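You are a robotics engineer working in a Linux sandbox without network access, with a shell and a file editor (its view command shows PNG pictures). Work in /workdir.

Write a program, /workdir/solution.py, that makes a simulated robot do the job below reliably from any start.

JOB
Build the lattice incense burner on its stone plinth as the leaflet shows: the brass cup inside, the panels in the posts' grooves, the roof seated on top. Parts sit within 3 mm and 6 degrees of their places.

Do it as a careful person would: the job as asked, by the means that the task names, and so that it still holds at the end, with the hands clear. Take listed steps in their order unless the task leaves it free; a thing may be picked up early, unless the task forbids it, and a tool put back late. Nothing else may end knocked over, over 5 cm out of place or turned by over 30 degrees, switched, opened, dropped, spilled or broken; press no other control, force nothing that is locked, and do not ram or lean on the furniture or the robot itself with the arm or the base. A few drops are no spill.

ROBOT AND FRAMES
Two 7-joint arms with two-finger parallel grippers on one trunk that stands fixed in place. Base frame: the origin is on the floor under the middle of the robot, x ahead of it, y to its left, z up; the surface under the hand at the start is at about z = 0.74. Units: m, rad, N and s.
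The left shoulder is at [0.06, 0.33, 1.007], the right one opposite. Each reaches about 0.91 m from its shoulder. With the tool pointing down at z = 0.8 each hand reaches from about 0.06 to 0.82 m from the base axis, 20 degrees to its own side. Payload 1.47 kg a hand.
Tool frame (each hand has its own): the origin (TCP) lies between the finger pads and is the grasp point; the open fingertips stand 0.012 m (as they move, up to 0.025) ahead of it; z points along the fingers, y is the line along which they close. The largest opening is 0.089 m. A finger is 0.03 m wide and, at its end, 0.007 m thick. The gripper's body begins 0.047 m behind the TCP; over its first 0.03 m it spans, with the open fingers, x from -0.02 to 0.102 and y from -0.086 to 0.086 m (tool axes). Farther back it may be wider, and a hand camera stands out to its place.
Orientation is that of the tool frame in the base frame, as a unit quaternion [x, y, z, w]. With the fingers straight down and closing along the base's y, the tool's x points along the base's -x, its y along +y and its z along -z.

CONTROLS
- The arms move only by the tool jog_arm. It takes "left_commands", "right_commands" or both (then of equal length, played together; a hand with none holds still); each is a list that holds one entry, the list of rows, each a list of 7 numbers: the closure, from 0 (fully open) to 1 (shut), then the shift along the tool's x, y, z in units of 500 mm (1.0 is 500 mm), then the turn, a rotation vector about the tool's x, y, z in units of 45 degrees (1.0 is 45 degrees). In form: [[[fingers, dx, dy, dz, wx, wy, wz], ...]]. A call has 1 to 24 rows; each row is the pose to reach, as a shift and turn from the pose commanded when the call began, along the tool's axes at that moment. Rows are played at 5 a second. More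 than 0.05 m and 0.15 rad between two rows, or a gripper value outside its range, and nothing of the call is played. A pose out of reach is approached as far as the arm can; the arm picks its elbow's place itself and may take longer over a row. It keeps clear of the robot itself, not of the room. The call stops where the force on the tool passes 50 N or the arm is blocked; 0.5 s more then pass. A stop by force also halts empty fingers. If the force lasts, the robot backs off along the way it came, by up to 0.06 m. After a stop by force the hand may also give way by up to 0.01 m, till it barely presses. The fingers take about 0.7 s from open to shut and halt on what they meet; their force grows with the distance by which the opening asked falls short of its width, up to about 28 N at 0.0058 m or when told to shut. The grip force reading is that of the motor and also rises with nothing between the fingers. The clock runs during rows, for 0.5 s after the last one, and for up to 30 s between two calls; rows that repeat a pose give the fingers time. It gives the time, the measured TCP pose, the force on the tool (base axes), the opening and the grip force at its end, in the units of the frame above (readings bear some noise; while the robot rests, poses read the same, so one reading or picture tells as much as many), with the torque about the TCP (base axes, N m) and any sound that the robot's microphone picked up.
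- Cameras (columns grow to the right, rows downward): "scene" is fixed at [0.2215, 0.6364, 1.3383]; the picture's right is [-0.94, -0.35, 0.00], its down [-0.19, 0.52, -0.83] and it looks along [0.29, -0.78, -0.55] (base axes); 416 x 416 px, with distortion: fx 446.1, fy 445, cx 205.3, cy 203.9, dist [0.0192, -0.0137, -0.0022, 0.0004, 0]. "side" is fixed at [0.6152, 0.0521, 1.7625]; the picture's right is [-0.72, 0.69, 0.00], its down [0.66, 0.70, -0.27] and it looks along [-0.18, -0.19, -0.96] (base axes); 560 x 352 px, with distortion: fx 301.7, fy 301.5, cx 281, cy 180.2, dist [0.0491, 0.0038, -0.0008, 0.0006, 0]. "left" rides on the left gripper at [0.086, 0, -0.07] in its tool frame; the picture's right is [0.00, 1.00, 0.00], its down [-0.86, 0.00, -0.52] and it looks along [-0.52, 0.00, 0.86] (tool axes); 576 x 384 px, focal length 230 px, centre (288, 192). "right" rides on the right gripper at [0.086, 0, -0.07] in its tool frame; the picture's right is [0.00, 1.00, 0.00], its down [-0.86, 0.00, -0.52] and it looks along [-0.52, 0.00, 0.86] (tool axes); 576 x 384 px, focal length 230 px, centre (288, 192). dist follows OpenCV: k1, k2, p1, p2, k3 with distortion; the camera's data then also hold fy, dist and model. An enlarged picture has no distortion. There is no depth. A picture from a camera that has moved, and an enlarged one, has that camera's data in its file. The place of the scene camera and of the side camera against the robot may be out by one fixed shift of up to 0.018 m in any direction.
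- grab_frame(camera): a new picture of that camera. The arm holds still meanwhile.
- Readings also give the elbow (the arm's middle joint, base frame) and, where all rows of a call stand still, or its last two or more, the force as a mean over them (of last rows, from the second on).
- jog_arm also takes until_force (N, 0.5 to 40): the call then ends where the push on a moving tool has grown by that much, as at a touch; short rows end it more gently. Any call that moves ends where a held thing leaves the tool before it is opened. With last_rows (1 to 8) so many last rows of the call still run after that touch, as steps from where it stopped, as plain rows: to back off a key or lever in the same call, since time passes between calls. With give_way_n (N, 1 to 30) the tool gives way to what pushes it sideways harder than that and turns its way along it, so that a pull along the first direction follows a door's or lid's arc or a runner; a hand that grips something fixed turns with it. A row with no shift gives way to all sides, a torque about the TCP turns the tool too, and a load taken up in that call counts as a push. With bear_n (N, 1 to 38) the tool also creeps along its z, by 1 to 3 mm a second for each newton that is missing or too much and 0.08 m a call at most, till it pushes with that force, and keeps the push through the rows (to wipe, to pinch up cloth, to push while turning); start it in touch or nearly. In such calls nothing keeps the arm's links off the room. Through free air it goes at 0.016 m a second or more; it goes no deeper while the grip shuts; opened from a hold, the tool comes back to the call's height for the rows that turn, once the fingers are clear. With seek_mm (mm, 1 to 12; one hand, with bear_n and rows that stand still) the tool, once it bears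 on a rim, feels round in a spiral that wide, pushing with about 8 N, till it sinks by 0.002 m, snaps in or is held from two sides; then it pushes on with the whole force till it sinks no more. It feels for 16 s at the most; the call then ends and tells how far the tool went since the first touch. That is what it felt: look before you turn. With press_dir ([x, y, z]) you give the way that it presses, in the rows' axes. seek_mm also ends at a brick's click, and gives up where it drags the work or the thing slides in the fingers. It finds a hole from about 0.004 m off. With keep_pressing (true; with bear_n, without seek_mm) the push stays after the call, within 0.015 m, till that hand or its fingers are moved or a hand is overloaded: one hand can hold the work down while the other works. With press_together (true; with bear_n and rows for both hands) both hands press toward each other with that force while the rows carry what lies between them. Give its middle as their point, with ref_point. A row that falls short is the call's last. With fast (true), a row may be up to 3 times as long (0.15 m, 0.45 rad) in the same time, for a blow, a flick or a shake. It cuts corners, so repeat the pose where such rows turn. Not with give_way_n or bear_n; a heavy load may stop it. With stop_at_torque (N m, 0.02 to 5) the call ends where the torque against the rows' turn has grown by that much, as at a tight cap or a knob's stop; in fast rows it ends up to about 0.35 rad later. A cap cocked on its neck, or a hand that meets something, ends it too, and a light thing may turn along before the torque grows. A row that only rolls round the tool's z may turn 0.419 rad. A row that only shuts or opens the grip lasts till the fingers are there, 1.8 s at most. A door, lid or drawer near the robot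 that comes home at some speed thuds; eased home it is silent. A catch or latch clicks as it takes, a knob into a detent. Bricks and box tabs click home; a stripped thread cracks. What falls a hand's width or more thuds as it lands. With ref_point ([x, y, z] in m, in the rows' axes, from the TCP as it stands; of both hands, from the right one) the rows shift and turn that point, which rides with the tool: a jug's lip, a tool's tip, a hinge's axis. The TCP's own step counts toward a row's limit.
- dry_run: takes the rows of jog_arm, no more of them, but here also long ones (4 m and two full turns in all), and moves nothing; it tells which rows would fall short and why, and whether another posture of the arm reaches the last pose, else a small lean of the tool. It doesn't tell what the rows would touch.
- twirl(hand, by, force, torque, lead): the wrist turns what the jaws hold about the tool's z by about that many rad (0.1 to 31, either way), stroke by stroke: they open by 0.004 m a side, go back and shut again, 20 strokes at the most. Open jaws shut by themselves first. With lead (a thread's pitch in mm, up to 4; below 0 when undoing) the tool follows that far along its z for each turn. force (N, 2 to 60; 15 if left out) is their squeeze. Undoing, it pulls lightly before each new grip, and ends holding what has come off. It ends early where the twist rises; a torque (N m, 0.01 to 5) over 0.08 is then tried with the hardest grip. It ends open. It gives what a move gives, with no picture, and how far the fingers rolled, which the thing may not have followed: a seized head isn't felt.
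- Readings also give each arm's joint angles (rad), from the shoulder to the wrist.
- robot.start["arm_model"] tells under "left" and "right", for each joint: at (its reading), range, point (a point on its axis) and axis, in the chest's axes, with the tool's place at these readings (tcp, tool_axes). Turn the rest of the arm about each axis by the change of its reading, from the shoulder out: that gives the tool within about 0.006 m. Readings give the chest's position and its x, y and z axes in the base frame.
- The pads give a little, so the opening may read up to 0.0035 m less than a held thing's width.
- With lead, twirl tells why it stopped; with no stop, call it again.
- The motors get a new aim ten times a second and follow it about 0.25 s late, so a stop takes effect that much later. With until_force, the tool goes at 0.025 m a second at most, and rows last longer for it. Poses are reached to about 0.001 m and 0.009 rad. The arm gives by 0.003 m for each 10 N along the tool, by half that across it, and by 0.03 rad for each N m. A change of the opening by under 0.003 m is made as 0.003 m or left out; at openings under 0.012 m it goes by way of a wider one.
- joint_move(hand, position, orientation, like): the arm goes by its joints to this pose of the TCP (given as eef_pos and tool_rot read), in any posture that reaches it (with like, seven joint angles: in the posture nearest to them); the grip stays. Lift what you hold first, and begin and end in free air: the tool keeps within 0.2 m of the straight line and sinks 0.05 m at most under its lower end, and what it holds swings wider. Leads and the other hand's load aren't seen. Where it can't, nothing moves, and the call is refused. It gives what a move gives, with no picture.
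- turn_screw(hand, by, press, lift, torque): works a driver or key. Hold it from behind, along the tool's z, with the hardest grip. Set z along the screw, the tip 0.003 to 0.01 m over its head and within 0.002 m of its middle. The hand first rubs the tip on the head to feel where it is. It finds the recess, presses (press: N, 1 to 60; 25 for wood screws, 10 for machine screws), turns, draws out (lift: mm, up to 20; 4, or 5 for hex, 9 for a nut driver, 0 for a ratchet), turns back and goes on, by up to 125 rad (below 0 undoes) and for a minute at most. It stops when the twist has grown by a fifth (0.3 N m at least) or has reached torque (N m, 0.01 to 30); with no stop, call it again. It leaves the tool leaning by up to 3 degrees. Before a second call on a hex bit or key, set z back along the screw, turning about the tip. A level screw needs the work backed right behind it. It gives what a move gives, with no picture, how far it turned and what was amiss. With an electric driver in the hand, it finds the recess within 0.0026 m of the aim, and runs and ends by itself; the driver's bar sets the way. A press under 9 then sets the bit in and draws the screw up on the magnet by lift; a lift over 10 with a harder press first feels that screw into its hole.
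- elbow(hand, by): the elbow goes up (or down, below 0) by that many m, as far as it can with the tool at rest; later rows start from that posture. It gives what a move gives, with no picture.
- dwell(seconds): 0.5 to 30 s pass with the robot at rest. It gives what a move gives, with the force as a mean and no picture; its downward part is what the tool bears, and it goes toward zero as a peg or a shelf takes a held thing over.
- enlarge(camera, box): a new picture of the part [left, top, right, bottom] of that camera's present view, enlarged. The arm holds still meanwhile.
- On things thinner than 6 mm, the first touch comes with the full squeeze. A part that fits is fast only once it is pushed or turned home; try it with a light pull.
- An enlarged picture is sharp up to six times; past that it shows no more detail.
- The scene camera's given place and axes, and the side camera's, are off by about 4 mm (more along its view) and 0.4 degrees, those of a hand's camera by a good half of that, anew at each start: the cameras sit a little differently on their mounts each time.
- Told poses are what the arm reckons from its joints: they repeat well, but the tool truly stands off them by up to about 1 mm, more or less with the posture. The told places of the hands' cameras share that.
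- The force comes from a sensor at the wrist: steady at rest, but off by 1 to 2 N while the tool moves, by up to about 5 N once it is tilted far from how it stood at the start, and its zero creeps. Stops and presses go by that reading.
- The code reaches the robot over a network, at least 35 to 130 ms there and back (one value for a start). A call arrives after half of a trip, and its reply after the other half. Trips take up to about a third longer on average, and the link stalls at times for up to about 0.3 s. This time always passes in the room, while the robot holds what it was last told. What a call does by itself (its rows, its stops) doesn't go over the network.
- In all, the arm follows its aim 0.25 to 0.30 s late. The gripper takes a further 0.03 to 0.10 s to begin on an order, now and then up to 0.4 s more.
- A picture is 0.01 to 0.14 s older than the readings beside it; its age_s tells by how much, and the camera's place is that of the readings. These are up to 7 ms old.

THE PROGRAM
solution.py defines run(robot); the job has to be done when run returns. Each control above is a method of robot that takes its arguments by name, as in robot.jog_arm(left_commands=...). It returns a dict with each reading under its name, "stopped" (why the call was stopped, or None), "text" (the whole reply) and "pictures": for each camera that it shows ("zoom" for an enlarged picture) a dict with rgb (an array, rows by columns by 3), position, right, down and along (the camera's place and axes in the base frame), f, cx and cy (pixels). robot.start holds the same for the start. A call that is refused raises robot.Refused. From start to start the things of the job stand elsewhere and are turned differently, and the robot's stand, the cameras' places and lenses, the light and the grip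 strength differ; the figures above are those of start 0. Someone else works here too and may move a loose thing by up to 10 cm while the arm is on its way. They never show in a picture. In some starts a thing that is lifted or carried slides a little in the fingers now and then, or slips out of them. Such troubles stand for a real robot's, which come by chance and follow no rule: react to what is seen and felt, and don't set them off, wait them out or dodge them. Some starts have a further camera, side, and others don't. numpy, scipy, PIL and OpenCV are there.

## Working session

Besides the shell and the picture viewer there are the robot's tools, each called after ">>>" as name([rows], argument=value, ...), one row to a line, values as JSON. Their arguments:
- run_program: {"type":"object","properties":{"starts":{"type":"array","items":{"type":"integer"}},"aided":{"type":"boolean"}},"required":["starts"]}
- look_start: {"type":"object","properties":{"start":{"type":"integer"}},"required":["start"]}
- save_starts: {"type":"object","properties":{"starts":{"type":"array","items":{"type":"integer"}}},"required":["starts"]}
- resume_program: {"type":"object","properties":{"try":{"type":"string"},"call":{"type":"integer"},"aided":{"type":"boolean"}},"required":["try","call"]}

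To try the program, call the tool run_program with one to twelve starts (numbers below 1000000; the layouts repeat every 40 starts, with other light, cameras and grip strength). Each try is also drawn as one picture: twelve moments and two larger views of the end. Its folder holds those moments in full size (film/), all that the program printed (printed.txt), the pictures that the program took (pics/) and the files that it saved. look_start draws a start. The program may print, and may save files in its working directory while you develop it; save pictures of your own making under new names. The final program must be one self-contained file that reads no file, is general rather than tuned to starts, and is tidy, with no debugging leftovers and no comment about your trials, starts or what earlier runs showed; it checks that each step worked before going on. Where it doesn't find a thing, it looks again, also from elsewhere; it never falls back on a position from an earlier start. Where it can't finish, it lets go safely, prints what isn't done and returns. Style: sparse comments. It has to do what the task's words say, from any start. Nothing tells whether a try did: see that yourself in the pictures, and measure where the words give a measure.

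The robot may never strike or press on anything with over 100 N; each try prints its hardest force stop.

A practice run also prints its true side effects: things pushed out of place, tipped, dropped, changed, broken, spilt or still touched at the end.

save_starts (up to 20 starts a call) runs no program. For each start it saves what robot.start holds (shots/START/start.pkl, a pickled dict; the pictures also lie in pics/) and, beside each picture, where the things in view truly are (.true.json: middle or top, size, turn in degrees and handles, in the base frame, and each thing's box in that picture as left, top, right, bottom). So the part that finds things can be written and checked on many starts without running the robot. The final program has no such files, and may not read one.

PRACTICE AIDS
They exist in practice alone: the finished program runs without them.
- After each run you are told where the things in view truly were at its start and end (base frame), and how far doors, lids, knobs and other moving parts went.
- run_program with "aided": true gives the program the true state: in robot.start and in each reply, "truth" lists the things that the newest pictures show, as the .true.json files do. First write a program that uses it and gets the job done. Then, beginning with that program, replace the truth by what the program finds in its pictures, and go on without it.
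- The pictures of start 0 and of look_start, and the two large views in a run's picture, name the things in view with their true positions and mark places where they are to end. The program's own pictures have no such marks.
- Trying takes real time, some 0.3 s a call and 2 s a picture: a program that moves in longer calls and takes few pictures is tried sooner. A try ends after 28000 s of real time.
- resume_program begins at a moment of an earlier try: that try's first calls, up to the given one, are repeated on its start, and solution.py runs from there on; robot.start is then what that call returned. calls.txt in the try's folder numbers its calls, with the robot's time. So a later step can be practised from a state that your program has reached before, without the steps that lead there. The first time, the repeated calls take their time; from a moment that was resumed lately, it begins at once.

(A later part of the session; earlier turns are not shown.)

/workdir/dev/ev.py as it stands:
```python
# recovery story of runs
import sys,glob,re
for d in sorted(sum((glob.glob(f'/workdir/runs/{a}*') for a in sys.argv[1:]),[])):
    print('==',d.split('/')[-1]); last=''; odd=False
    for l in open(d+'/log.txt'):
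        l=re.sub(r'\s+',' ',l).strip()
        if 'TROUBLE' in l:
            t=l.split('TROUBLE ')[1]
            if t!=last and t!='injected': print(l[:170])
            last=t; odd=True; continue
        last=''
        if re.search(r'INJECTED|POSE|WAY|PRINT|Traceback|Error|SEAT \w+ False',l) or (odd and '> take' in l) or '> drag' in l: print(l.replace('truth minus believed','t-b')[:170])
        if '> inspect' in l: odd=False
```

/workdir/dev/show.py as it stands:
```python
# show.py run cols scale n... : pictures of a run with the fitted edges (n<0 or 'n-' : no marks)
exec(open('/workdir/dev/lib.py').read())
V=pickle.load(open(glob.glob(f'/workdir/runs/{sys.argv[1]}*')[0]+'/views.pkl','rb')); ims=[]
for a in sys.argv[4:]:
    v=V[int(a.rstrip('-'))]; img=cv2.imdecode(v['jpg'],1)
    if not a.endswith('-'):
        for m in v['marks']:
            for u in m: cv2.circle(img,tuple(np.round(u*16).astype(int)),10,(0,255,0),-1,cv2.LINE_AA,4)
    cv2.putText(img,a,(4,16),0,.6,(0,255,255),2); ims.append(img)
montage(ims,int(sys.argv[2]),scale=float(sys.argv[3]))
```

```bash
cd /workdir; python dev/ev.py 028 | cut -c1-190
```

```text
== 028_start48
71 INJECTED DROP cup 0.73 (681.7 124.5 796.6|-103.9 0.3)
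108 POSE cup [30, 31, 32, 33, 34] (673.4 137.5 767.2|-9.0 0.2) q 0.86 filled 0.91 t-b [0.59 1.52 1.29] yaw 143 tilt 0 3s
111 > take left cup (673.4 137.5 767.2|-129.5 0.0) tilt 0.10 slope 0.00 twist 0.14 stretch 0.544 cost 0.0 -> (689.1 109.5 761.9|-150.0 0.0) tilt 0.10
195 INJECTED DROP post 0.82 (712.0 74.0 887.0|90.2 0.1)
232 POSE post [76, 77, 78, 79, 80] (810.3 208.0 748.8|-20.7 89.8) q 0.70 filled 0.96 t-b [0.78 1.68 1.01] yaw 159 tilt 90 4s
232 WAY post [ 0.19 -0.01] (774.2 112.6 749.2|139.0 90.2) t-b [0.78 1.68 1.01] yaw 159 tilt 90
235 > drag push left [ 0. -50. 0.] from (805.5 236.6 779.0|-60.0 151.4) cost 0.69 3s
261 POSE post [82, 83, 84, 85, 86] (769.6 78.6 748.9|159.2 90.2) q 0.74 filled 0.98 t-b [1.27 1.72 1.25] yaw 159 tilt 90 4s
261 WAY post [0.44 0.07] (769.6 78.6 748.9|159.2 90.2) t-b [1.27 1.72 1.25] yaw 159 tilt 90
266 > drag push left [ 0. 50. 0.] from (782.3 49.4 779.0|30.0 151.4) cost 0.93 7s
290 POSE post [87, 88, 89, 90, 91] (764.2 90.3 749.0|-174.7 90.0) q 0.74 filled 0.82 t-b [1.27 1.72 0.97] yaw 180 tilt 90 4s
290 WAY post [ 0.09 -0.06] (764.2 90.3 749.0|-174.7 90.0) t-b [1.27 1.72 0.97] yaw 180 tilt 90
291 > drag push left [ 0. -50. 0.] from (775.9 225.7 783.1|30.0 174.3) cost 0.78 3s
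316 POSE post [92, 93, 94, 95, 96] (762.9 65.0 748.8|130.5 90.4) q 0.72 filled 0.76 t-b [1.22 1.11 1.56] yaw 177 tilt 90 4s
316 WAY post [ 0.1 -0.02] (762.9 65.0 748.8|130.5 90.4) t-b [1.22 1.11 1.56] yaw 177 tilt 90
321 > drag push left [ 0. 50. 0.] from (773.9 38.1 779.0|30.0 151.4) cost 0.92 9s
345 POSE post [97, 98, 99, 100, 101] (763.1 95.4 749.0|-153.2 90.0) q 0.73 filled 0.74 t-b [0.86 1.64 1. ] yaw -180 tilt 90 4s
345 WAY post [ 0.15 -0.1 ] (763.1 95.4 749.0|-153.2 90.0) t-b [0.86 1.64 1. ] yaw -180 tilt 90
350 > take left post (763.1 95.4 750.0|-153.2 90.0) tilt 0.77 slope -0.00 twist -1.38 stretch 0.630 cost 1.2 -> (631.7 -45.8 750.0|-75.0 90.0) tilt 0.77
382 POSE post [104, 105, 106, 107, 108] (633.1 -44.4 749.6|-107.8 89.9) q 0.68 filled 0.97 t-b [-0.4 -0.21 0.25] yaw -119 tilt 90 4s
382 WAY post [0.11 0.13] (633.1 -44.4 749.6|-107.8 89.9) t-b [-0.4 -0.21 0.25] yaw -119 tilt 90
385 > take left post (633.1 -44.4 750.0|-107.8 90.0) tilt 0.87 slope -0.00 twist 0.09 stretch 0.370 cost 0.5 -> (507.6 199.7 740.0|-60.0 0.0) tilt -0.70
416 POSE post [111, 112, 113, 114, 115] (506.7 200.4 739.3|-151.7 0.2) q 0.84 filled 0.89 t-b [1.15 0.55 0.69] yaw -150 tilt 0 4s
416 WAY post [0.77 0.05] (506.7 200.4 739.3|-151.7 0.2) t-b [1.15 0.55 0.69] yaw -150 tilt 0
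421 > take left post (506.8 200.5 740.0|-151.7 0.0) tilt 0.17 slope -0.00 twist 0.78 stretch 0.366 cost 0.0 -> (730.7 67.2 749.7|90.0 0.0) tilt 0.17
470 INJECTED DROP post 0.87 (694.9 309.9 876.2|-4.1 0.1)
507 POSE post [140, 141, 142, 143, 144] (705.8 361.8 759.1|-5.8 0.3) q 0.72 filled 0.52 t-b [0.11 1.97 0.88] yaw -5 tilt 0 5s
507 WAY post [ 0.79 -0.09] (705.8 361.8 759.1|-5.8 0.3) t-b [0.11 1.97 0.88] yaw -5 tilt 0
511 > take left post (705.9 362.0 759.1|-5.8 0.0) tilt 0.10 slope 0.00 twist -1.72 stretch 0.582 cost 0.0 -> (646.6 67.2 749.5|-0.0 0.0) tilt 0.10
552 ! TROUBLE the post is not where it was
587 POSE post [169, 170, 171, 172, 173] (657.5 34.7 749.1|-10.0 89.8) q 0.75 filled 0.86 t-b [-0.64 0.06 0.76] yaw 6 tilt 90 5s
587 WAY post [0.92 0.29] (657.5 34.7 749.1|-10.0 89.8) t-b [-0.64 0.06 0.76] yaw 6 tilt 90
591 > take left post (657.5 34.7 750.0|-10.0 90.0) tilt 0.00 slope -0.00 twist -1.17 stretch 0.600 cost 1.2 -> (463.4 225.2 750.0|-75.0 90.0) tilt 0.00
596 > take left post (656.0 34.6 750.0|174.8 90.1) tilt -0.00 slope -0.00 twist -1.17 stretch 0.599 cost 1.2 -> (463.4 225.2 750.0|-120.0 90.0) tilt 0.00
626 POSE post [178, 179, 180, 181, 182] (462.7 225.0 749.3|61.7 90.0) q 0.73 filled 0.96 t-b [1.12 0.4 0.7 ] yaw 60 tilt 90 5s
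626 WAY post [0.9 0.3] (462.7 225.0 749.3|61.7 90.0) t-b [1.12 0.4 0.7 ] yaw 60 tilt 90
627 > take left post (462.7 225.0 750.0|61.7 90.0) tilt -0.47 slope -0.00 twist -0.23 stretch 0.516 cost 0.5 -> (507.6 -80.3 740.0|-30.0 0.0) tilt 1.10
658 POSE post [185, 186, 187, 188, 189] (508.1 -79.9 739.8|-28.5 0.3) q 0.70 filled 0.90 t-b [-0.18 0.2 0.22] yaw -30 tilt 0 4s
658 WAY post [0.9 0.22] (508.1 -79.9 739.8|-28.5 0.3) t-b [-0.18 0.2 0.22] yaw -30 tilt 0
664 > take left post (508.2 -80.2 740.0|-28.5 0.0) tilt 0.10 slope -0.00 twist 0.24 stretch 0.512 cost 0.0 -> (646.9 151.1 749.5|-90.0 0.0) tilt 0.10
789 INJECTED DROP panel 0.36 (643.8 20.6 883.2|-112.5 0.5)
825 POSE panel [246, 247, 248, 249, 250] (536.7 -24.9 742.5|-42.4 90.2) q 0.77 filled 0.80 t-b [-0.69 0.49 -0.33] yaw 138 tilt 90 4s
825 WAY panel [ 0.54 -0.51 0.24 -0.23] (536.7 -24.9 742.5|-42.4 90.2) t-b [-0.69 0.49 -0.33] yaw 138 tilt 90
830 > take left panel (536.7 -24.9 742.5|-42.4 90.0) tilt -0.57 slope 0.00 twist -1.55 stretch 0.534 cost 2.3 -> (646.7 109.3 767.5|90.1 0.0) tilt 1.00
881 INJECTED DROP panel 0.81 (686.2 147.9 879.3|179.7 0.3)
918 POSE panel [276, 277, 278, 279, 280] (688.3 66.2 853.9|-178.6 90.2) q 0.77 filled 0.19 t-b [0.74 1.29 0.31] yaw 1 tilt 90 7s
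918 WAY panel [0.7 0.64 0.13 0.04] (688.3 66.2 853.9|-178.6 90.2) t-b [0.74 1.29 0.31] yaw 1 tilt 90
926 > take left panel (688.3 66.2 853.7|-178.6 90.0) tilt 0.97 slope -0.00 twist -1.26 stretch 0.546 cost 2.2 -> (688.7 151.0 767.1|0.0 0.0) tilt -0.60
974 INJECTED DROP roof 0.77 (688.2 109.8 885.6|-0.1 0.3)
1011 POSE roof [306, 307, 308, 309, 310] (594.9 274.8 787.5|-178.5 142.1) q 0.84 filled 0.97 t-b [0.95 0.78 0.75] yaw -88 tilt 142 5s
1014 > drag push left [-129.9 75. 0. ] from (679.2 265.1 823.5|0.0 174.3) cost 0.58 0s
1035 POSE roof [312, 313, 314, 315, 316] (505.0 277.0 787.4|37.1 141.9) q 0.74 filled 0.91 t-b [0.64 0.8 0.75] yaw -53 tilt 142 5s
1040 > take left roof (505.0 277.0 793.9|37.1 141.9) tilt -0.01 slope 0.79 twist -0.88 stretch 0.604 cost 0.5 -> (492.7 71.2 776.0|-150.0 35.5) tilt 0.00
1050 ! TROUBLE the left arm stopped in row 1 (left hand): the held thing left the tool; the commanded pose is now the measured one
1087 POSE roof [325, 326, 327, 328, 329] (505.8 276.5 787.4|126.2 141.9) q 0.78 filled 0.94 t-b [0.52 0.76 0.85] yaw -54 tilt 142 6s
1094 > take left roof (505.8 276.5 793.8|126.2 141.9) tilt -0.00 slope -0.79 twist 2.23 stretch 0.607 cost 0.5 -> (507.6 96.9 776.0|0.0 35.5) tilt 0.00
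1127 POSE roof [333, 334, 335, 336, 337] (504.3 91.2 739.0|-89.3 0.2) q 0.75 filled 0.89 t-b [1.66 0.76 0.47] yaw -179 tilt 0 6s
1128 > take left roof (504.3 91.2 740.0|-89.3 0.0) tilt 0.10 slope 0.00 twist -0.28 stretch 0.406 cost 0.0 -> (688.7 109.1 846.5|-90.0 0.0) tilt 0.10
== 028_start50
62 ! TROUBLE the cup is not where it was
97 POSE cup [29, 30, 31, 32, 33] (435.1 -22.9 739.6|115.4 0.7) q 0.91 filled 0.94 t-b [-0.92 -0.1 0.92] yaw 29 tilt 0 3s
100 > take right cup (434.9 -22.9 740.0|-13.3 0.0) tilt 0.10 slope 0.00 twist -0.40 stretch 0.386 cost 0.0 -> (540.4 -39.4 762.5|0.0 0.0) tilt 0.10
152 INJECTED DROP post 0.80 (582.3 3.2 877.1|-179.9 0.1)
190 POSE post [59, 60, 61, 62, 63] (619.7 -20.0 749.0|172.0 90.0) q 0.77 filled 0.96 t-b [-0.08 0.03 0.98] yaw -16 tilt 90 4s
190 WAY post [0.83 0.28] (648.5 77.9 749.0|-16.4 90.0) t-b [-0.08 0.03 0.98] yaw -16 tilt 90
194 > take right post (648.5 77.9 750.0|-16.4 90.0) tilt 0.00 slope 0.00 twist 0.72 stretch 0.604 cost 0.5 -> (419.7 -16.6 750.0|-60.0 90.0) tilt 0.00
225 POSE post [67, 68, 69, 70, 71] (332.1 -66.9 748.9|147.6 89.9) q 0.76 filled 0.98 t-b [-0.22 -0.58 0.98] yaw -60 tilt 90 4s
225 WAY post [0.81 0.29] (420.4 -15.9 749.1|-60.0 90.1) t-b [-0.22 -0.58 0.98] yaw -60 tilt 90
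228 > take left post (420.4 -15.9 750.0|-60.0 90.0) tilt -0.67 slope -0.00 twist -1.66 stretch 0.419 cost 0.5 -> (385.6 -202.1 740.0|30.0 0.0) tilt 0.90
260 POSE post [74, 75, 76, 77, 78] (386.2 -201.7 739.4|30.7 0.1) q 0.77 filled 0.91 t-b [-0.09 -0.29 0.57] yaw 30 tilt 0 4s
260 WAY post [0.77 0.28] (386.2 -201.7 739.4|30.7 0.1) t-b [-0.09 -0.29 0.57] yaw 30 tilt 0
266 > take left post (386.1 -201.7 740.0|30.7 0.0) tilt 0.10 slope -0.00 twist -0.01 stretch 0.527 cost 0.0 -> (582.7 -81.4 750.4|90.0 0.0) tilt 0.10
315 INJECTED DROP post 0.57 (582.8 2.9 796.6|-179.7 0.3)
352 POSE post [103, 104, 105, 106, 107] (592.8 45.9 739.1|176.7 0.1) q 0.78 filled 0.91 t-b [ 0.27 -0.78 0.94] yaw 177 tilt 0 4s
352 WAY post [0.84 0.13] (592.8 45.9 739.1|176.7 0.1) t-b [ 0.27 -0.78 0.94] yaw 177 tilt 0
357 > take left post (592.7 45.8 740.0|176.7 0.0) tilt 0.10 slope -0.00 twist 0.43 stretch 0.510 cost 0.0 -> (582.7 2.9 750.6|179.9 0.0) tilt 0.10
494 INJECTED DROP panel 0.15 (588.9 -163.6 883.8|-141.8 0.4)
530 POSE panel [173, 174, 175, 176, 177] (506.3 -273.7 752.4|157.8 80.6) q 0.83 filled 0.89 t-b [-0.72 0.02 0.85] yaw -22 tilt 99 4s
530 WAY panel [0.72 0.68 0.58 0.58] (533.2 -196.4 765.9|157.8 99.4) t-b [-0.72 0.02 0.85] yaw -22 tilt 99
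533 > take right panel (533.2 -196.4 766.9|157.8 99.4) tilt -0.64 slope -0.30 twist -2.11 stretch 0.275 cost 2.5 -> (540.6 2.9 768.3|-0.0 0.0) tilt 1.10
582 INJECTED DROP panel 0.59 (585.0 -83.3 884.1|-104.7 0.4)
618 POSE panel [203, 204, 205, 206, 207] (579.3 -196.2 741.9|-152.2 90.0) q 0.83 filled 0.80 t-b [-0.98 -0.54 0.05] yaw 28 tilt 90 4s
618 WAY panel [ 0.75 -0.47 0.47 -0.1 ] (579.3 -196.2 741.9|-152.2 90.0) t-b [-0.98 -0.54 0.05] yaw 28 tilt 90
621 > take right panel (579.3 -196.2 742.5|-152.2 90.0) tilt -0.00 slope -0.00 twist -1.38 stretch 0.455 cost 2.2 -> (396.3 -6.2 742.5|-30.0 90.0) tilt -0.00
651 POSE panel [211, 212, 213, 214, 215] (356.3 -76.4 741.6|-30.4 89.7) q 0.82 filled 0.87 t-b [-0.28 -0.43 0.24] yaw 150 tilt 90 4s
651 WAY panel [ 0.77 -0.46 0.49 -0.11] (398.3 -4.8 741.9|-30.4 90.3) t-b [-0.28 -0.43 0.24] yaw 150 tilt 90
654 > take left panel (398.3 -4.8 742.5|-30.4 90.0) tilt -0.57 slope 0.00 twist -1.18 stretch 0.490 cost 2.3 -> (498.7 -39.0 768.1|89.9 0.0) tilt 1.00
782 INJECTED DROP roof 0.45 (508.1 39.8 884.4|12.1 0.2)
819 POSE roof [272, 273, 274, 275, 276] (484.6 108.4 738.9|-66.4 0.3) q 0.76 filled 0.87 t-b [ 0.53 -0.33 0.64] yaw -66 tilt 0 6s
824 > take left roof (484.5 108.3 740.0|-66.4 0.0) tilt 0.10 slope -0.00 twist 0.11 stretch 0.380 cost 0.0 -> (540.8 -39.6 847.0|-90.0 0.0) tilt 0.10
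== 028_start53
71 INJECTED DROP cup 0.25 (640.7 161.1 796.6|0.3 0.4)
108 POSE cup [30, 31, 32, 33, 34] (577.2 143.8 739.6|-165.4 1.6) q 0.90 filled 0.94 t-b [-0.94 1.05 0.9 ] yaw -14 tilt 0 3s
111 > take left cup (576.9 143.9 740.0|-32.4 0.0) tilt 0.10 slope 0.00 twist -0.22 stretch 0.450 cost 0.0 -> (691.2 159.2 763.5|-30.0 0.0) tilt 0.10
158 INJECTED DROP post 0.75 (728.5 202.1 878.4|179.7 0.1)
195 POSE post [60, 61, 62, 63, 64] (741.2 268.6 740.3|174.6 0.8) q 0.77 filled 0.66 t-b [-1.06 0.05 -0.27] yaw 175 tilt 0 4s
195 WAY post [0.5 0.07] (741.2 268.6 740.3|174.6 0.8) t-b [-1.06 0.05 -0.27] yaw 175 tilt 0
198 > take left post (741.1 268.0 740.0|174.6 0.0) tilt 0.10 slope 0.00 twist 1.57 stretch 0.613 cost 0.0 -> (733.4 116.5 751.7|90.0 0.0) tilt 0.10
209 ! TROUBLE the left arm stopped in row 5 (left hand): the held thing left the tool; the commanded pose is now the measured one
246 POSE post [74, 75, 76, 77, 78] (741.7 242.8 740.5|157.1 0.2) q 0.75 filled 0.87 t-b [-1.53 0.16 -0.49] yaw 158 tilt 0 4s
246 WAY post [0.59 0.07] (741.7 242.8 740.5|157.1 0.2) t-b [-1.53 0.16 -0.49] yaw 158 tilt 0
249 > take left post (741.5 242.8 740.0|157.1 0.0) tilt 0.10 slope -0.00 twist -0.27 stretch 0.591 cost 0.0 -> (733.2 200.9 751.6|180.0 0.0) tilt 0.10
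298 INJECTED DROP post 0.35 (727.2 200.6 888.9|128.9 0.2)
335 POSE post [104, 105, 106, 107, 108] (805.5 259.7 750.4|176.3 90.0) q 0.71 filled 0.98 t-b [-1.57 0.96 -0.43] yaw 171 tilt 90 4s
335 WAY post [0.77 0.01] (805.5 259.7 750.4|176.3 90.0) t-b [-1.57 0.96 -0.43] yaw 171 tilt 90
338 > drag push left [-23.29 -86.93 0. ] from (832.3 376.4 786.0|30.0 151.4) cost 0.68 1s
360 POSE post [110, 111, 112, 113, 114] (805.8 259.7 750.1|179.0 89.9) q 0.78 filled 0.98 t-b [-1.74 0.91 -0.17] yaw 171 tilt 90 4s
360 WAY post [0.76 0.01] (805.8 259.7 750.1|179.0 89.9) t-b [-1.74 0.91 -0.17] yaw 171 tilt 90
365 > drag push left [-23.29 -86.93 0. ] from (830.8 387.0 779.0|60.0 151.4) cost 0.50 1s
391 POSE post [115, 116, 117, 118, 119] (806.0 291.9 750.2|-13.2 90.2) q 0.75 filled 0.88 t-b [-1.35 0.77 0. ] yaw 167 tilt 90 4s
391 WAY post [0.76 0.02] (782.7 192.6 749.8|-124.9 89.8) t-b [-1.35 0.77 0. ] yaw 167 tilt 90
392 > drag push left [-12.94 -48.3 0. ] from (814.5 316.9 779.0|-30.0 151.4) cost 0.44 0s
415 POSE post [120, 121, 122, 123, 124] (795.0 261.7 749.5|-15.2 90.2) q 0.75 filled 0.89 t-b [-1.63 0.54 0.63] yaw 165 tilt 90 4s
415 WAY post [0.75 0.01] (768.2 163.3 749.2|-177.5 89.8) t-b [-1.63 0.54 0.63] yaw 165 tilt 90
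420 > drag push left [ 0. -50. 0.] from (791.7 289.8 779.0|-60.0 151.4) cost 0.63 2s
442 POSE post [125, 126, 127, 128, 129] (765.8 127.6 750.4|132.8 90.0) q 0.64 filled 0.89 t-b [-1.6 0.63 -0.37] yaw 163 tilt 90 4s
442 WAY post [0.69 0.02] (765.8 127.6 750.4|132.8 90.0) t-b [-1.6 0.63 -0.37] yaw 163 tilt 90
443 > take left post (744.5 437.2 746.0|3.3 0.4) tilt 0.11 slope -0.00 twist -0.10 stretch 0.595 cost 0.0 -> (649.1 116.4 751.6|-0.0 0.0) tilt 0.10
515 PRINT Not finished: a post could not be gripped where it lies. Not in place: roof, post, panel, panel, panel, panel.
== 028_start55
71 INJECTED DROP cup 0.73 (640.4 110.5 796.1|-30.3 0.3)
108 POSE cup [30, 31, 32, 33, 34] (605.5 81.0 767.7|110.2 0.5) q 0.85 filled 0.93 t-b [ 0.37 -0.06 0.83] yaw 174 tilt 0 3s
111 > take left cup (605.6 81.1 767.7|-152.7 0.0) tilt 0.10 slope 0.00 twist -0.14 stretch 0.501 cost 0.0 -> (639.7 110.4 761.5|-149.9 0.0) tilt 0.10
158 INJECTED DROP post 0.22 (694.8 253.7 877.5|-127.2 0.2)
195 POSE post [60, 61, 62, 63, 64] (700.9 290.4 759.4|-110.5 0.1) q 0.67 filled 0.43 t-b [ 0.14 -0.32 0.65] yaw -108 tilt 0 4s
195 WAY post [0.9 0.3] (700.9 290.4 759.4|-110.5 0.1) t-b [ 0.14 -0.32 0.65] yaw -108 tilt 0
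198 > take left post (700.9 290.3 759.4|-110.5 0.0) tilt 0.50 slope -0.00 twist -0.30 stretch 0.447 cost 0.5 -> (523.9 7.1 740.0|-120.0 0.0) tilt 0.50
229 POSE post [68, 69, 70, 71, 72] (524.3 8.0 739.5|-121.4 0.2) q 0.79 filled 0.92 t-b [ 0.51 -1.03 0.5 ] yaw -120 tilt 0 4s
229 WAY post [0.91 0.27] (524.3 8.0 739.5|-121.4 0.2) t-b [ 0.51 -1.03 0.5 ] yaw -120 tilt 0
234 > take left post (524.5 8.0 740.0|-121.4 0.0) tilt 0.10 slope 0.00 twist 0.06 stretch 0.469 cost 0.0 -> (681.8 152.4 749.5|-179.9 0.0) tilt 0.10
283 INJECTED DROP post 0.44 (689.8 131.7 887.8|120.5 0.1)
320 POSE post [97, 98, 99, 100, 101] (796.2 168.9 817.5|176.1 134.3) q 0.73 filled 0.70 t-b [-0.35 -0.59 1.1 ] yaw 83 tilt 46 4s
320 WAY post [0.6 0.06] (724.5 182.2 746.3|82.7 45.7) t-b [-0.35 -0.59 1.1 ] yaw 83 tilt 46
323 > take left post (724.5 182.2 747.7|82.7 45.7) tilt 0.10 slope -0.06 twist 0.09 stretch 0.614 cost 0.5 -> (523.9 -72.9 740.0|60.0 0.0) tilt 0.90
354 POSE post [105, 106, 107, 108, 109] (524.3 -72.7 739.8|62.1 0.3) q 0.70 filled 0.88 t-b [-0.2 -1.13 0.2 ] yaw 60 tilt 0 4s
354 WAY post [0.67 0.11] (524.3 -72.7 739.8|62.1 0.3) t-b [-0.2 -1.13 0.2 ] yaw 60 tilt 0
360 > take left post (524.2 -72.9 740.0|62.1 0.0) tilt 0.10 slope -0.00 twist 0.23 stretch 0.519 cost 0.0 -> (681.7 68.4 749.4|90.1 0.0) tilt 0.10
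519 INJECTED DROP panel 0.87 (639.7 68.0 879.4|180.0 0.2)
556 POSE panel [182, 183, 184, 185, 186] (646.1 55.9 767.3|179.8 0.6) q 0.77 filled 0.60 t-b [-0.08 -0.5 0.2 ] yaw 0 tilt 0 4s
556 WAY panel [ 0.8 0.43 0.16 -0.12] (646.1 55.9 767.3|179.8 0.6) t-b [-0.08 -0.5 0.2 ] yaw 0 tilt 0
559 > take left panel (646.1 55.5 767.3|179.8 0.0) tilt 0.10 slope -0.00 twist 0.44 stretch 0.553 cost 0.0 -> (639.6 68.5 767.2|-180.0 0.0) tilt 0.10
612 INJECTED DROP panel 0.91 (598.3 109.4 878.3|-89.8 0.2)
649 POSE panel [212, 213, 214, 215, 216] (604.4 78.5 803.8|27.0 90.1) q 0.84 filled 0.52 t-b [ 0.51 -0.58 0.27] yaw -14 tilt 90 4s
649 WAY panel [ 0.71 0.25 -0.42 -0.04] (604.4 78.5 803.8|27.0 90.1) t-b [ 0.51 -0.58 0.27] yaw -14 tilt 90
653 > take right panel (604.4 78.5 803.7|27.0 90.0) tilt 0.17 slope -0.00 twist 0.75 stretch 0.599 cost 3.0 -> (487.9 -173.7 776.5|-178.9 90.0) tilt 0.17
684 POSE panel [220, 221, 222, 223, 224] (488.6 -173.5 776.2|-35.8 90.1) q 0.75 filled 0.98 t-b [-0.5 -0.37 -0.11] yaw 120 tilt 90 4s
684 WAY panel [ 0.62 -0.16 -0.29 0.26] (488.6 -173.5 776.2|-35.8 90.1) t-b [-0.5 -0.37 -0.11] yaw 120 tilt 90
685 > take right panel (488.6 -173.5 776.5|-35.8 90.0) tilt -0.62 slope -0.00 twist 0.15 stretch 0.617 cost 2.2 -> (639.6 152.5 767.0|-179.9 0.0) tilt 0.95
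771 INJECTED DROP roof 0.22 (615.2 160.2 884.8|2.1 0.1)
808 POSE roof [265, 266, 267, 268, 269] (581.5 222.0 754.2|96.3 13.8) q 0.75 filled 0.79 t-b [0.41 0.02 1.12] yaw -174 tilt 14 5s
811 > take left roof (581.5 222.0 755.0|96.3 13.8) tilt 0.10 slope 0.24 twist 0.29 stretch 0.415 cost 0.0 -> (639.8 110.6 845.5|90.1 0.0) tilt 0.10
== 028_start56
71 INJECTED DROP cup 0.39 (640.3 138.8 795.2|-0.2 0.1)
108 POSE cup [30, 31, 32, 33, 34] (571.3 90.3 739.6|-109.3 0.6) q 0.92 filled 0.90 t-b [ 0.76 -0.37 0.88] yaw 161 tilt 0 3s
111 > take left cup (571.2 90.4 740.0|-61.9 0.0) tilt 0.10 slope 0.00 twist 0.40 stretch 0.466 cost 0.0 -> (689.3 160.2 761.9|-90.0 0.0) tilt 0.10
158 INJECTED DROP post 0.89 (732.0 200.8 796.6|180.0 0.3)
195 POSE post [60, 61, 62, 63, 64] (738.4 117.1 778.1|109.5 89.9) q 0.69 filled 0.97 t-b [ 0.08 0. -0.11] yaw -177 tilt 90 4s
195 WAY post [ 0.87 -0.1 ] (733.4 218.9 778.2|-177.2 90.1) t-b [ 0.08 0. -0.11] yaw -177 tilt 90
198 > take left post (733.4 218.9 778.1|-177.2 90.0) tilt -0.00 slope 0.00 twist -1.32 stretch 0.613 cost 0.5 -> (466.0 210.1 750.0|-90.0 90.0) tilt 0.00
229 POSE post [68, 69, 70, 71, 72] (466.6 210.1 749.8|-89.8 90.1) q 0.78 filled 0.97 t-b [ 0.44 -0.33 0.21] yaw -90 tilt 90 4s
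229 WAY post [0.76 0.01] (466.6 210.1 749.8|-89.8 90.1) t-b [ 0.44 -0.33 0.21] yaw -90 tilt 90
230 > take left post (466.6 210.1 750.0|-89.8 90.0) tilt -0.47 slope 0.00 twist 0.25 stretch 0.523 cost 0.5 -> (657.0 290.1 740.0|-90.0 0.0) tilt 1.10
264 POSE post [75, 76, 77, 78, 79] (657.1 290.1 739.7|-90.6 0.0) q 0.77 filled 0.88 t-b [-0.03 -0.11 0.28] yaw -90 tilt 0 4s
264 WAY post [0.71 0.03] (657.1 290.1 739.7|-90.6 0.0) t-b [-0.03 -0.11 0.28] yaw -90 tilt 0
269 > take left post (657.0 290.1 740.0|-90.6 0.0) tilt 0.10 slope -0.00 twist -1.51 stretch 0.526 cost 0.0 -> (647.4 118.0 749.9|-0.0 0.0) tilt 0.10
318 INJECTED DROP post 0.49 (723.2 303.8 877.8|-149.1 0.1)
355 POSE post [104, 105, 106, 107, 108] (787.3 280.2 770.0|14.3 90.0) q 0.68 filled 0.81 t-b [ 0.15 -0.01 0.03] yaw -151 tilt 90 4s
355 WAY post [0.8 0.16] (738.4 369.8 770.0|-151.4 90.0) t-b [ 0.15 -0.01 0.03] yaw -151 tilt 90
358 > take left post (738.4 369.8 770.0|-151.4 90.0) tilt 0.00 slope -0.00 twist -1.10 stretch 0.615 cost 0.5 -> (466.0 210.1 750.0|-90.0 90.0) tilt 0.00
389 POSE post [112, 113, 114, 115, 116] (465.7 210.5 749.9|-90.3 89.9) q 0.79 filled 0.97 t-b [ 0.34 -0.24 0.03] yaw -90 tilt 90 4s
389 WAY post [0.75 0.09] (465.7 210.5 749.9|-90.3 89.9) t-b [ 0.34 -0.24 0.03] yaw -90 tilt 90
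390 > take left post (465.7 210.5 750.0|-90.3 90.0) tilt -0.47 slope 0.00 twist 0.25 stretch 0.522 cost 0.5 -> (657.0 290.1 740.0|-90.0 0.0) tilt 1.10
424 POSE post [119, 120, 121, 122, 123] (656.8 290.3 739.5|-90.0 0.1) q 0.78 filled 0.88 t-b [ 0.16 -0.39 0.46] yaw -90 tilt 0 4s
424 WAY post [0.76 0.15] (656.8 290.3 739.5|-90.0 0.1) t-b [ 0.16 -0.39 0.46] yaw -90 tilt 0
425 > take left post (656.8 290.4 740.0|-90.0 0.0) tilt 0.10 slope -0.00 twist 1.64 stretch 0.529 cost 0.0 -> (731.3 201.9 750.0|179.9 0.0) tilt 0.10
545 INJECTED DROP panel 0.47 (698.4 120.9 883.3|128.9 0.2)
585 POSE panel [180, 181, 182] (907.6 -53.5 742.4|-157.4 35.3) q 0.38 filled 0.71 t-b [ -6.92 15.53 -31.22] yaw 22 tilt 90 8s
608 POSE panel [183, 184, 185] (907.4 -52.1 741.8|-159.2 33.2) q 0.36 filled 0.72 t-b [ -5.87 15.95 -31.52] yaw 22 tilt 90 9s
624 POSE panel [186, 187, 188, 189, 190] (663.5 1.5 745.1|27.4 1.0) q 0.90 filled -0.27 t-b [-0.23 -0.81 0.45] yaw 27 tilt 0 12s
644 POSE panel [191, 192, 193, 194, 195] (663.2 0.6 745.5|27.0 0.2) q 0.86 filled -0.26 t-b [-0.05 -0.56 -0.04] yaw 27 tilt 0 12s
644 ! TROUBLE the panel was not found again
678 POSE panel [202, 203, 204, 205, 206] (455.6 -328.4 831.4|-171.6 30.4) q 0.13 filled 0.99 t-b [231.31 263.92 -80.21] yaw 27 tilt 0 12s
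697 POSE panel [207, 208, 209, 210, 211] (377.4 -320.6 801.9|-170.5 32.2) q 0.11 filled 0.99 t-b [309.18 257.37 -50.06] yaw 27 tilt 0 12s
713 POSE panel [212, 213, 214, 215, 216] (454.8 151.9 739.4|-89.8 22.9) q 0.25 filled 0.18 t-b [ 224.32 -151.25 9.38] yaw 27 tilt 0 14s
733 POSE panel [217, 218, 219, 220, 221] (663.1 0.6 745.4|27.0 0.2) q 0.86 filled -0.26 t-b [-0.03 -0.6 0.07] yaw 27 tilt 0 12s
733 ! TROUBLE the panel was not found again
771 POSE panel [228, 229, 230] (907.3 -52.3 744.0|-157.4 34.4) q 0.44 filled 0.68 t-b [ -7.03 14.77 -33.2 ] yaw 22 tilt 90 9s
794 POSE panel [231, 232, 233] (920.5 -20.6 816.9|-4.3 132.1) q 0.39 filled 0.79 t-b [ 1.24 3.81 -44.09] yaw 22 tilt 90 9s
813 POSE panel [234, 235, 236, 237, 238] (535.6 -311.9 854.7|-1.3 19.7) q 0.08 filled 0.77 t-b [ 158.71 244.86 -106.79] yaw 27 tilt 0 14s
829 POSE panel [239, 240, 241, 242, 243] (663.4 0.7 745.3|27.1 0.3) q 0.82 filled -0.26 t-b [-0.22 -0.61 0.19] yaw 27 tilt 0 12s
829 ! TROUBLE the panel was not found again
829 PRINT Not finished: the panel was not found again. Not in place: roof, panel, panel, panel, panel.
== 028_start57
70 INJECTED DROP cup 0.96 (540.2 -41.2 835.4|-30.0 0.2)
106 POSE cup [30, 31, 32, 33, 34] (536.5 -56.5 768.0|52.8 0.7) q 0.84 filled 0.86 t-b [-0.55 -0.6 0.5 ] yaw 134 tilt 0 3s
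109 > take right cup (536.5 -56.4 768.0|-101.6 0.0) tilt 0.10 slope 0.00 twist -0.20 stretch 0.451 cost 0.0 -> (540.1 -39.4 762.5|-90.0 0.0) tilt 0.10
162 INJECTED DROP post 0.86 (582.3 3.0 876.3|179.7 0.2)
199 POSE post [60, 61, 62, 63, 64] (584.1 39.4 840.6|-79.1 179.6) q 0.84 filled 0.88 t-b [-0.43 0.49 1.42] yaw -169 tilt 0 4s
199 WAY post [0.86 0.24] (584.8 39.6 738.6|-169.1 0.4) t-b [-0.43 0.49 1.42] yaw -169 tilt 0
204 > take left post (584.4 39.5 740.0|-169.1 0.0) tilt 0.10 slope -0.00 twist 0.70 stretch 0.509 cost 0.0 -> (582.2 2.9 750.7|179.9 0.0) tilt 0.10
253 INJECTED DROP post 0.17 (606.2 47.0 886.8|152.1 0.3)
290 POSE post [90, 91, 92, 93, 94] (622.6 62.7 748.1|-143.0 89.7) q 0.70 filled 0.85 t-b [-0.28 1.04 1.67] yaw -143 tilt 90 4s
290 WAY post [0.66 0.15] (622.6 62.7 748.1|-143.0 89.7) t-b [-0.28 1.04 1.67] yaw -143 tilt 90
295 > take left post (622.6 62.7 750.0|-143.0 90.0) tilt 0.47 slope -0.00 twist -0.47 stretch 0.467 cost 0.5 -> (402.5 -145.9 750.0|-150.0 90.0) tilt 0.47
327 POSE post [98, 99, 100, 101, 102] (453.7 -233.0 749.9|-82.7 90.2) q 0.70 filled 0.98 t-b [-0.21 -0.19 0.28] yaw -150 tilt 90 4s
327 WAY post [0.66 0.13] (402.7 -144.6 749.5|-150.0 89.8) t-b [-0.21 -0.19 0.28] yaw -150 tilt 90
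332 > take right post (402.7 -144.6 750.0|-150.0 90.0) tilt -0.67 slope 0.00 twist -1.30 stretch 0.398 cost 0.5 -> (578.0 -150.1 740.0|-120.0 0.0) tilt 0.90
363 POSE post [105, 106, 107, 108, 109] (579.0 -150.4 739.8|-117.5 0.2) q 0.75 filled 0.85 t-b [ 0.22 -0.67 0.25] yaw -120 tilt 0 4s
363 WAY post [0.64 0.1 ] (579.0 -150.4 739.8|-117.5 0.2) t-b [ 0.22 -0.67 0.25] yaw -120 tilt 0
364 > take right post (578.8 -150.3 740.0|-117.5 0.0) tilt 0.10 slope -0.00 twist -0.81 stretch 0.461 cost 0.0 -> (498.1 -80.9 750.2|-0.1 0.0) tilt 0.10
498 INJECTED DROP panel 0.66 (584.6 -67.8 884.1|-98.4 0.2)
534 POSE panel [166, 167, 168, 169, 170] (603.1 -157.9 755.4|-74.8 89.0) q 0.83 filled 0.66 t-b [ 0.02 -0.48 -0.09] yaw -75 tilt 89 4s
534 WAY panel [0.69 0.41 0.45 0.55] (603.1 -157.9 755.4|105.2 89.0) t-b [ 0.02 -0.48 -0.09] yaw -75 tilt 89
537 > take right panel (603.1 -157.9 755.8|105.2 89.0) tilt 0.01 slope 0.02 twist -1.61 stretch 0.457 cost 4.0 -> (448.7 -314.1 742.5|150.0 90.0) tilt -0.37
543 ! TROUBLE the panel is not where it was
577 POSE panel [180, 181, 182, 183, 184] (603.2 -158.2 755.7|-74.9 89.2) q 0.81 filled 0.72 t-b [-0.08 -0.25 -0.29] yaw -75 tilt 89 4s
577 WAY panel [0.68 0.46 0.42 0.58] (603.2 -158.2 755.7|105.1 89.2) t-b [-0.08 -0.25 -0.29] yaw -75 tilt 89
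580 > take right panel (603.2 -158.2 755.9|105.1 89.2) tilt -0.01 slope -0.01 twist 1.54 stretch 0.456 cost 4.0 -> (508.7 264.0 742.5|30.0 90.0) tilt 0.37
611 POSE panel [188, 189, 190, 191, 192] (530.6 227.0 741.1|-150.2 89.9) q 0.87 filled 0.84 t-b [0.06 1. 0.89] yaw -150 tilt 90 4s
611 WAY panel [0.69 0.37 0.45 0.48] (530.6 227.0 741.1|29.8 89.9) t-b [0.06 1. 0.89] yaw -150 tilt 90
616 > take left panel (530.6 227.0 742.5|29.8 90.0) tilt 0.87 slope -0.00 twist -0.97 stretch 0.299 cost 2.2 -> (540.0 3.1 767.7|-179.9 0.0) tilt -0.70
742 INJECTED DROP panel 0.52 (516.8 -84.5 879.6|-105.6 0.0)
778 POSE panel [249, 250, 251, 252, 253] (486.0 -118.9 742.4|12.1 90.5) q 0.78 filled 0.62 t-b [-0.77 -0.54 -0.06] yaw 12 tilt 90 4s
778 WAY panel [ 0.66 -0.46 0.39 -0.18] (503.5 -200.0 741.7|-167.9 89.5) t-b [-0.77 -0.54 -0.06] yaw 12 tilt 90
782 > take left panel (503.5 -200.0 742.5|-167.9 90.0) tilt -0.00 slope -0.00 twist -0.50 stretch 0.593 cost 2.2 -> (529.5 299.9 742.5|-90.0 90.0) tilt -0.00
812 POSE panel [257, 258, 259, 260, 261] (446.1 299.2 740.9|90.0 89.8) q 0.80 filled 0.80 t-b [-0.58 0.79 0.98] yaw 90 tilt 90 5s
812 WAY panel [ 0.72 -0.51 0.41 -0.2 ] (529.1 299.2 741.2|-90.0 90.2) t-b [-0.58 0.79 0.98] yaw 90 tilt 90
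814 > take right panel (529.1 299.2 742.5|-90.0 90.0) tilt 1.07 slope 0.00 twist -1.02 stretch 0.593 cost 2.3 -> (498.3 -38.8 768.7|-90.2 0.0) tilt -0.50
867 INJECTED DROP roof 0.25 (515.1 36.6 884.8|79.4 0.3)
904 POSE roof [286, 287, 288, 289, 290] (492.3 100.7 738.2|72.4 0.3) q 0.78 filled 0.74 t-b [0.87 1.26 1.28] yaw 163 tilt 0 6s
909 > take left roof (492.1 100.7 740.0|72.4 0.0) tilt 0.10 slope -0.00 twist -0.60 stretch 0.394 cost 0.0 -> (540.5 -38.9 846.5|90.0 0.0) tilt 0.10
```

```bash
cd /workdir; awk '$1>=336 && $1<=446' runs/028_start53/log.txt | grep -E "move|drag|DRY|TROUBLE" | cut -c1-220; python dev/show.py 028_start53 3 0.9 104 106 110 115 120 125
```

```text
 337 > move_aside [ 0.2  0.2  0.1  1.9 -0.   0.6  0. ] [-0.6 -0.1 -0.1  1.9  0.2  1.1 -0.7]
 338 > drag push left [-23.29 -86.93   0.  ] from (832.3 376.4 786.0|30.0 151.4) cost 0.68 1s
 341 move left {'until_force': 5} to (832.3 376.4 786.0|30.0 151.4) err [-1.69 -1.66  4.33] 4 mrad open 0.0  stopped in row 5 (left hand): TOUCH
 360 > move_aside [ 0.   0.8 -0.3  0.9  0.3  1.4  2.1] [-0.6 -0.1 -0.1  1.9  0.2  1.1 -0.7]
 361 DRY left hand would fall short: row 2, 3, 4, 5 (row 2: the arm is stretched; short by 0.022 m and 0.384 rad; another posture of the arm reaches the last pose)
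 365 > drag push left [-23.29 -86.93   0.  ] from (830.8 387.0 779.0|60.0 151.4) cost 0.50 1s
 369 move left {'until_force': 5} to (830.8 387.0 779.0|60.0 151.4) err [-0.42  0.56 -0.57] 4 mrad open 0.0  
 370 move left {'until_force': 8} to (807.5 300.1 779.0|60.0 151.4) err [-0.43 -0.1  -0.27] 4 mrad open 0.0  
 372  DRY left hand would fall short: row 14, 15 (row 14: the arm is stretched; short by 0.004 m and 1.641 rad; another posture of the arm reaches the last pose)
 378  move left {} to (713.7 158.9 944.5|-140.1 174.3) err [ 0.42 -0.05  2.63] 4 mrad open 88.9  
 391 > move_aside [ 0.1  0.7 -0.1  1.1  0.2  1.3  2.1] [-0.6 -0.1 -0.1  1.9  0.2  1.1 -0.7]
 392 > drag push left [-12.94 -48.3    0.  ] from (814.5 316.9 779.0|-30.0 151.4) cost 0.44 0s
 396 move left {'until_force': 5} to (814.5 316.9 779.0|-30.0 151.4) err [0.1  0.49 0.23] 2 mrad open 0.0  
 397 move left {'until_force': 8} to (801.6 268.6 779.0|-30.0 151.4) err [ 0.24 -0.02  0.13] 3 mrad open 0.0  
 415 > move_aside [-0.   0.7  0.1  1.1  0.   1.3  2.2] [-0.6 -0.1 -0.1  1.9  0.2  1.1 -0.7]
 416 DRY left hand would fall short: row 4 (row 4: the arm is stretched; short by 0.019 m and 4.241 rad; another posture of the arm reaches the last pose)
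 420 > drag push left [  0. -50.   0.] from (791.7 289.8 779.0|-60.0 151.4) cost 0.63 2s
 422 move left {} to (779.7 310.6 822.8|-60.0 151.4) err [ 0.33 -0.85  1.85] 7 mrad open 0.0  
 423 move left {'until_force': 5} to (791.7 289.8 779.0|-60.0 151.4) err [0.35 0.21 0.63] 7 mrad open 0.0  
 424 move left {'until_force': 8} to (791.7 239.8 779.0|-60.0 151.4) err [ 0.45 -0.09  1.03] 7 mrad open 0.0  
 442 > move_aside [ 0.2  0.8 -0.2  1.   0.3  1.3  2.1] [-0.6 -0.1 -0.1  1.9  0.2  1.1 -0.7]
```

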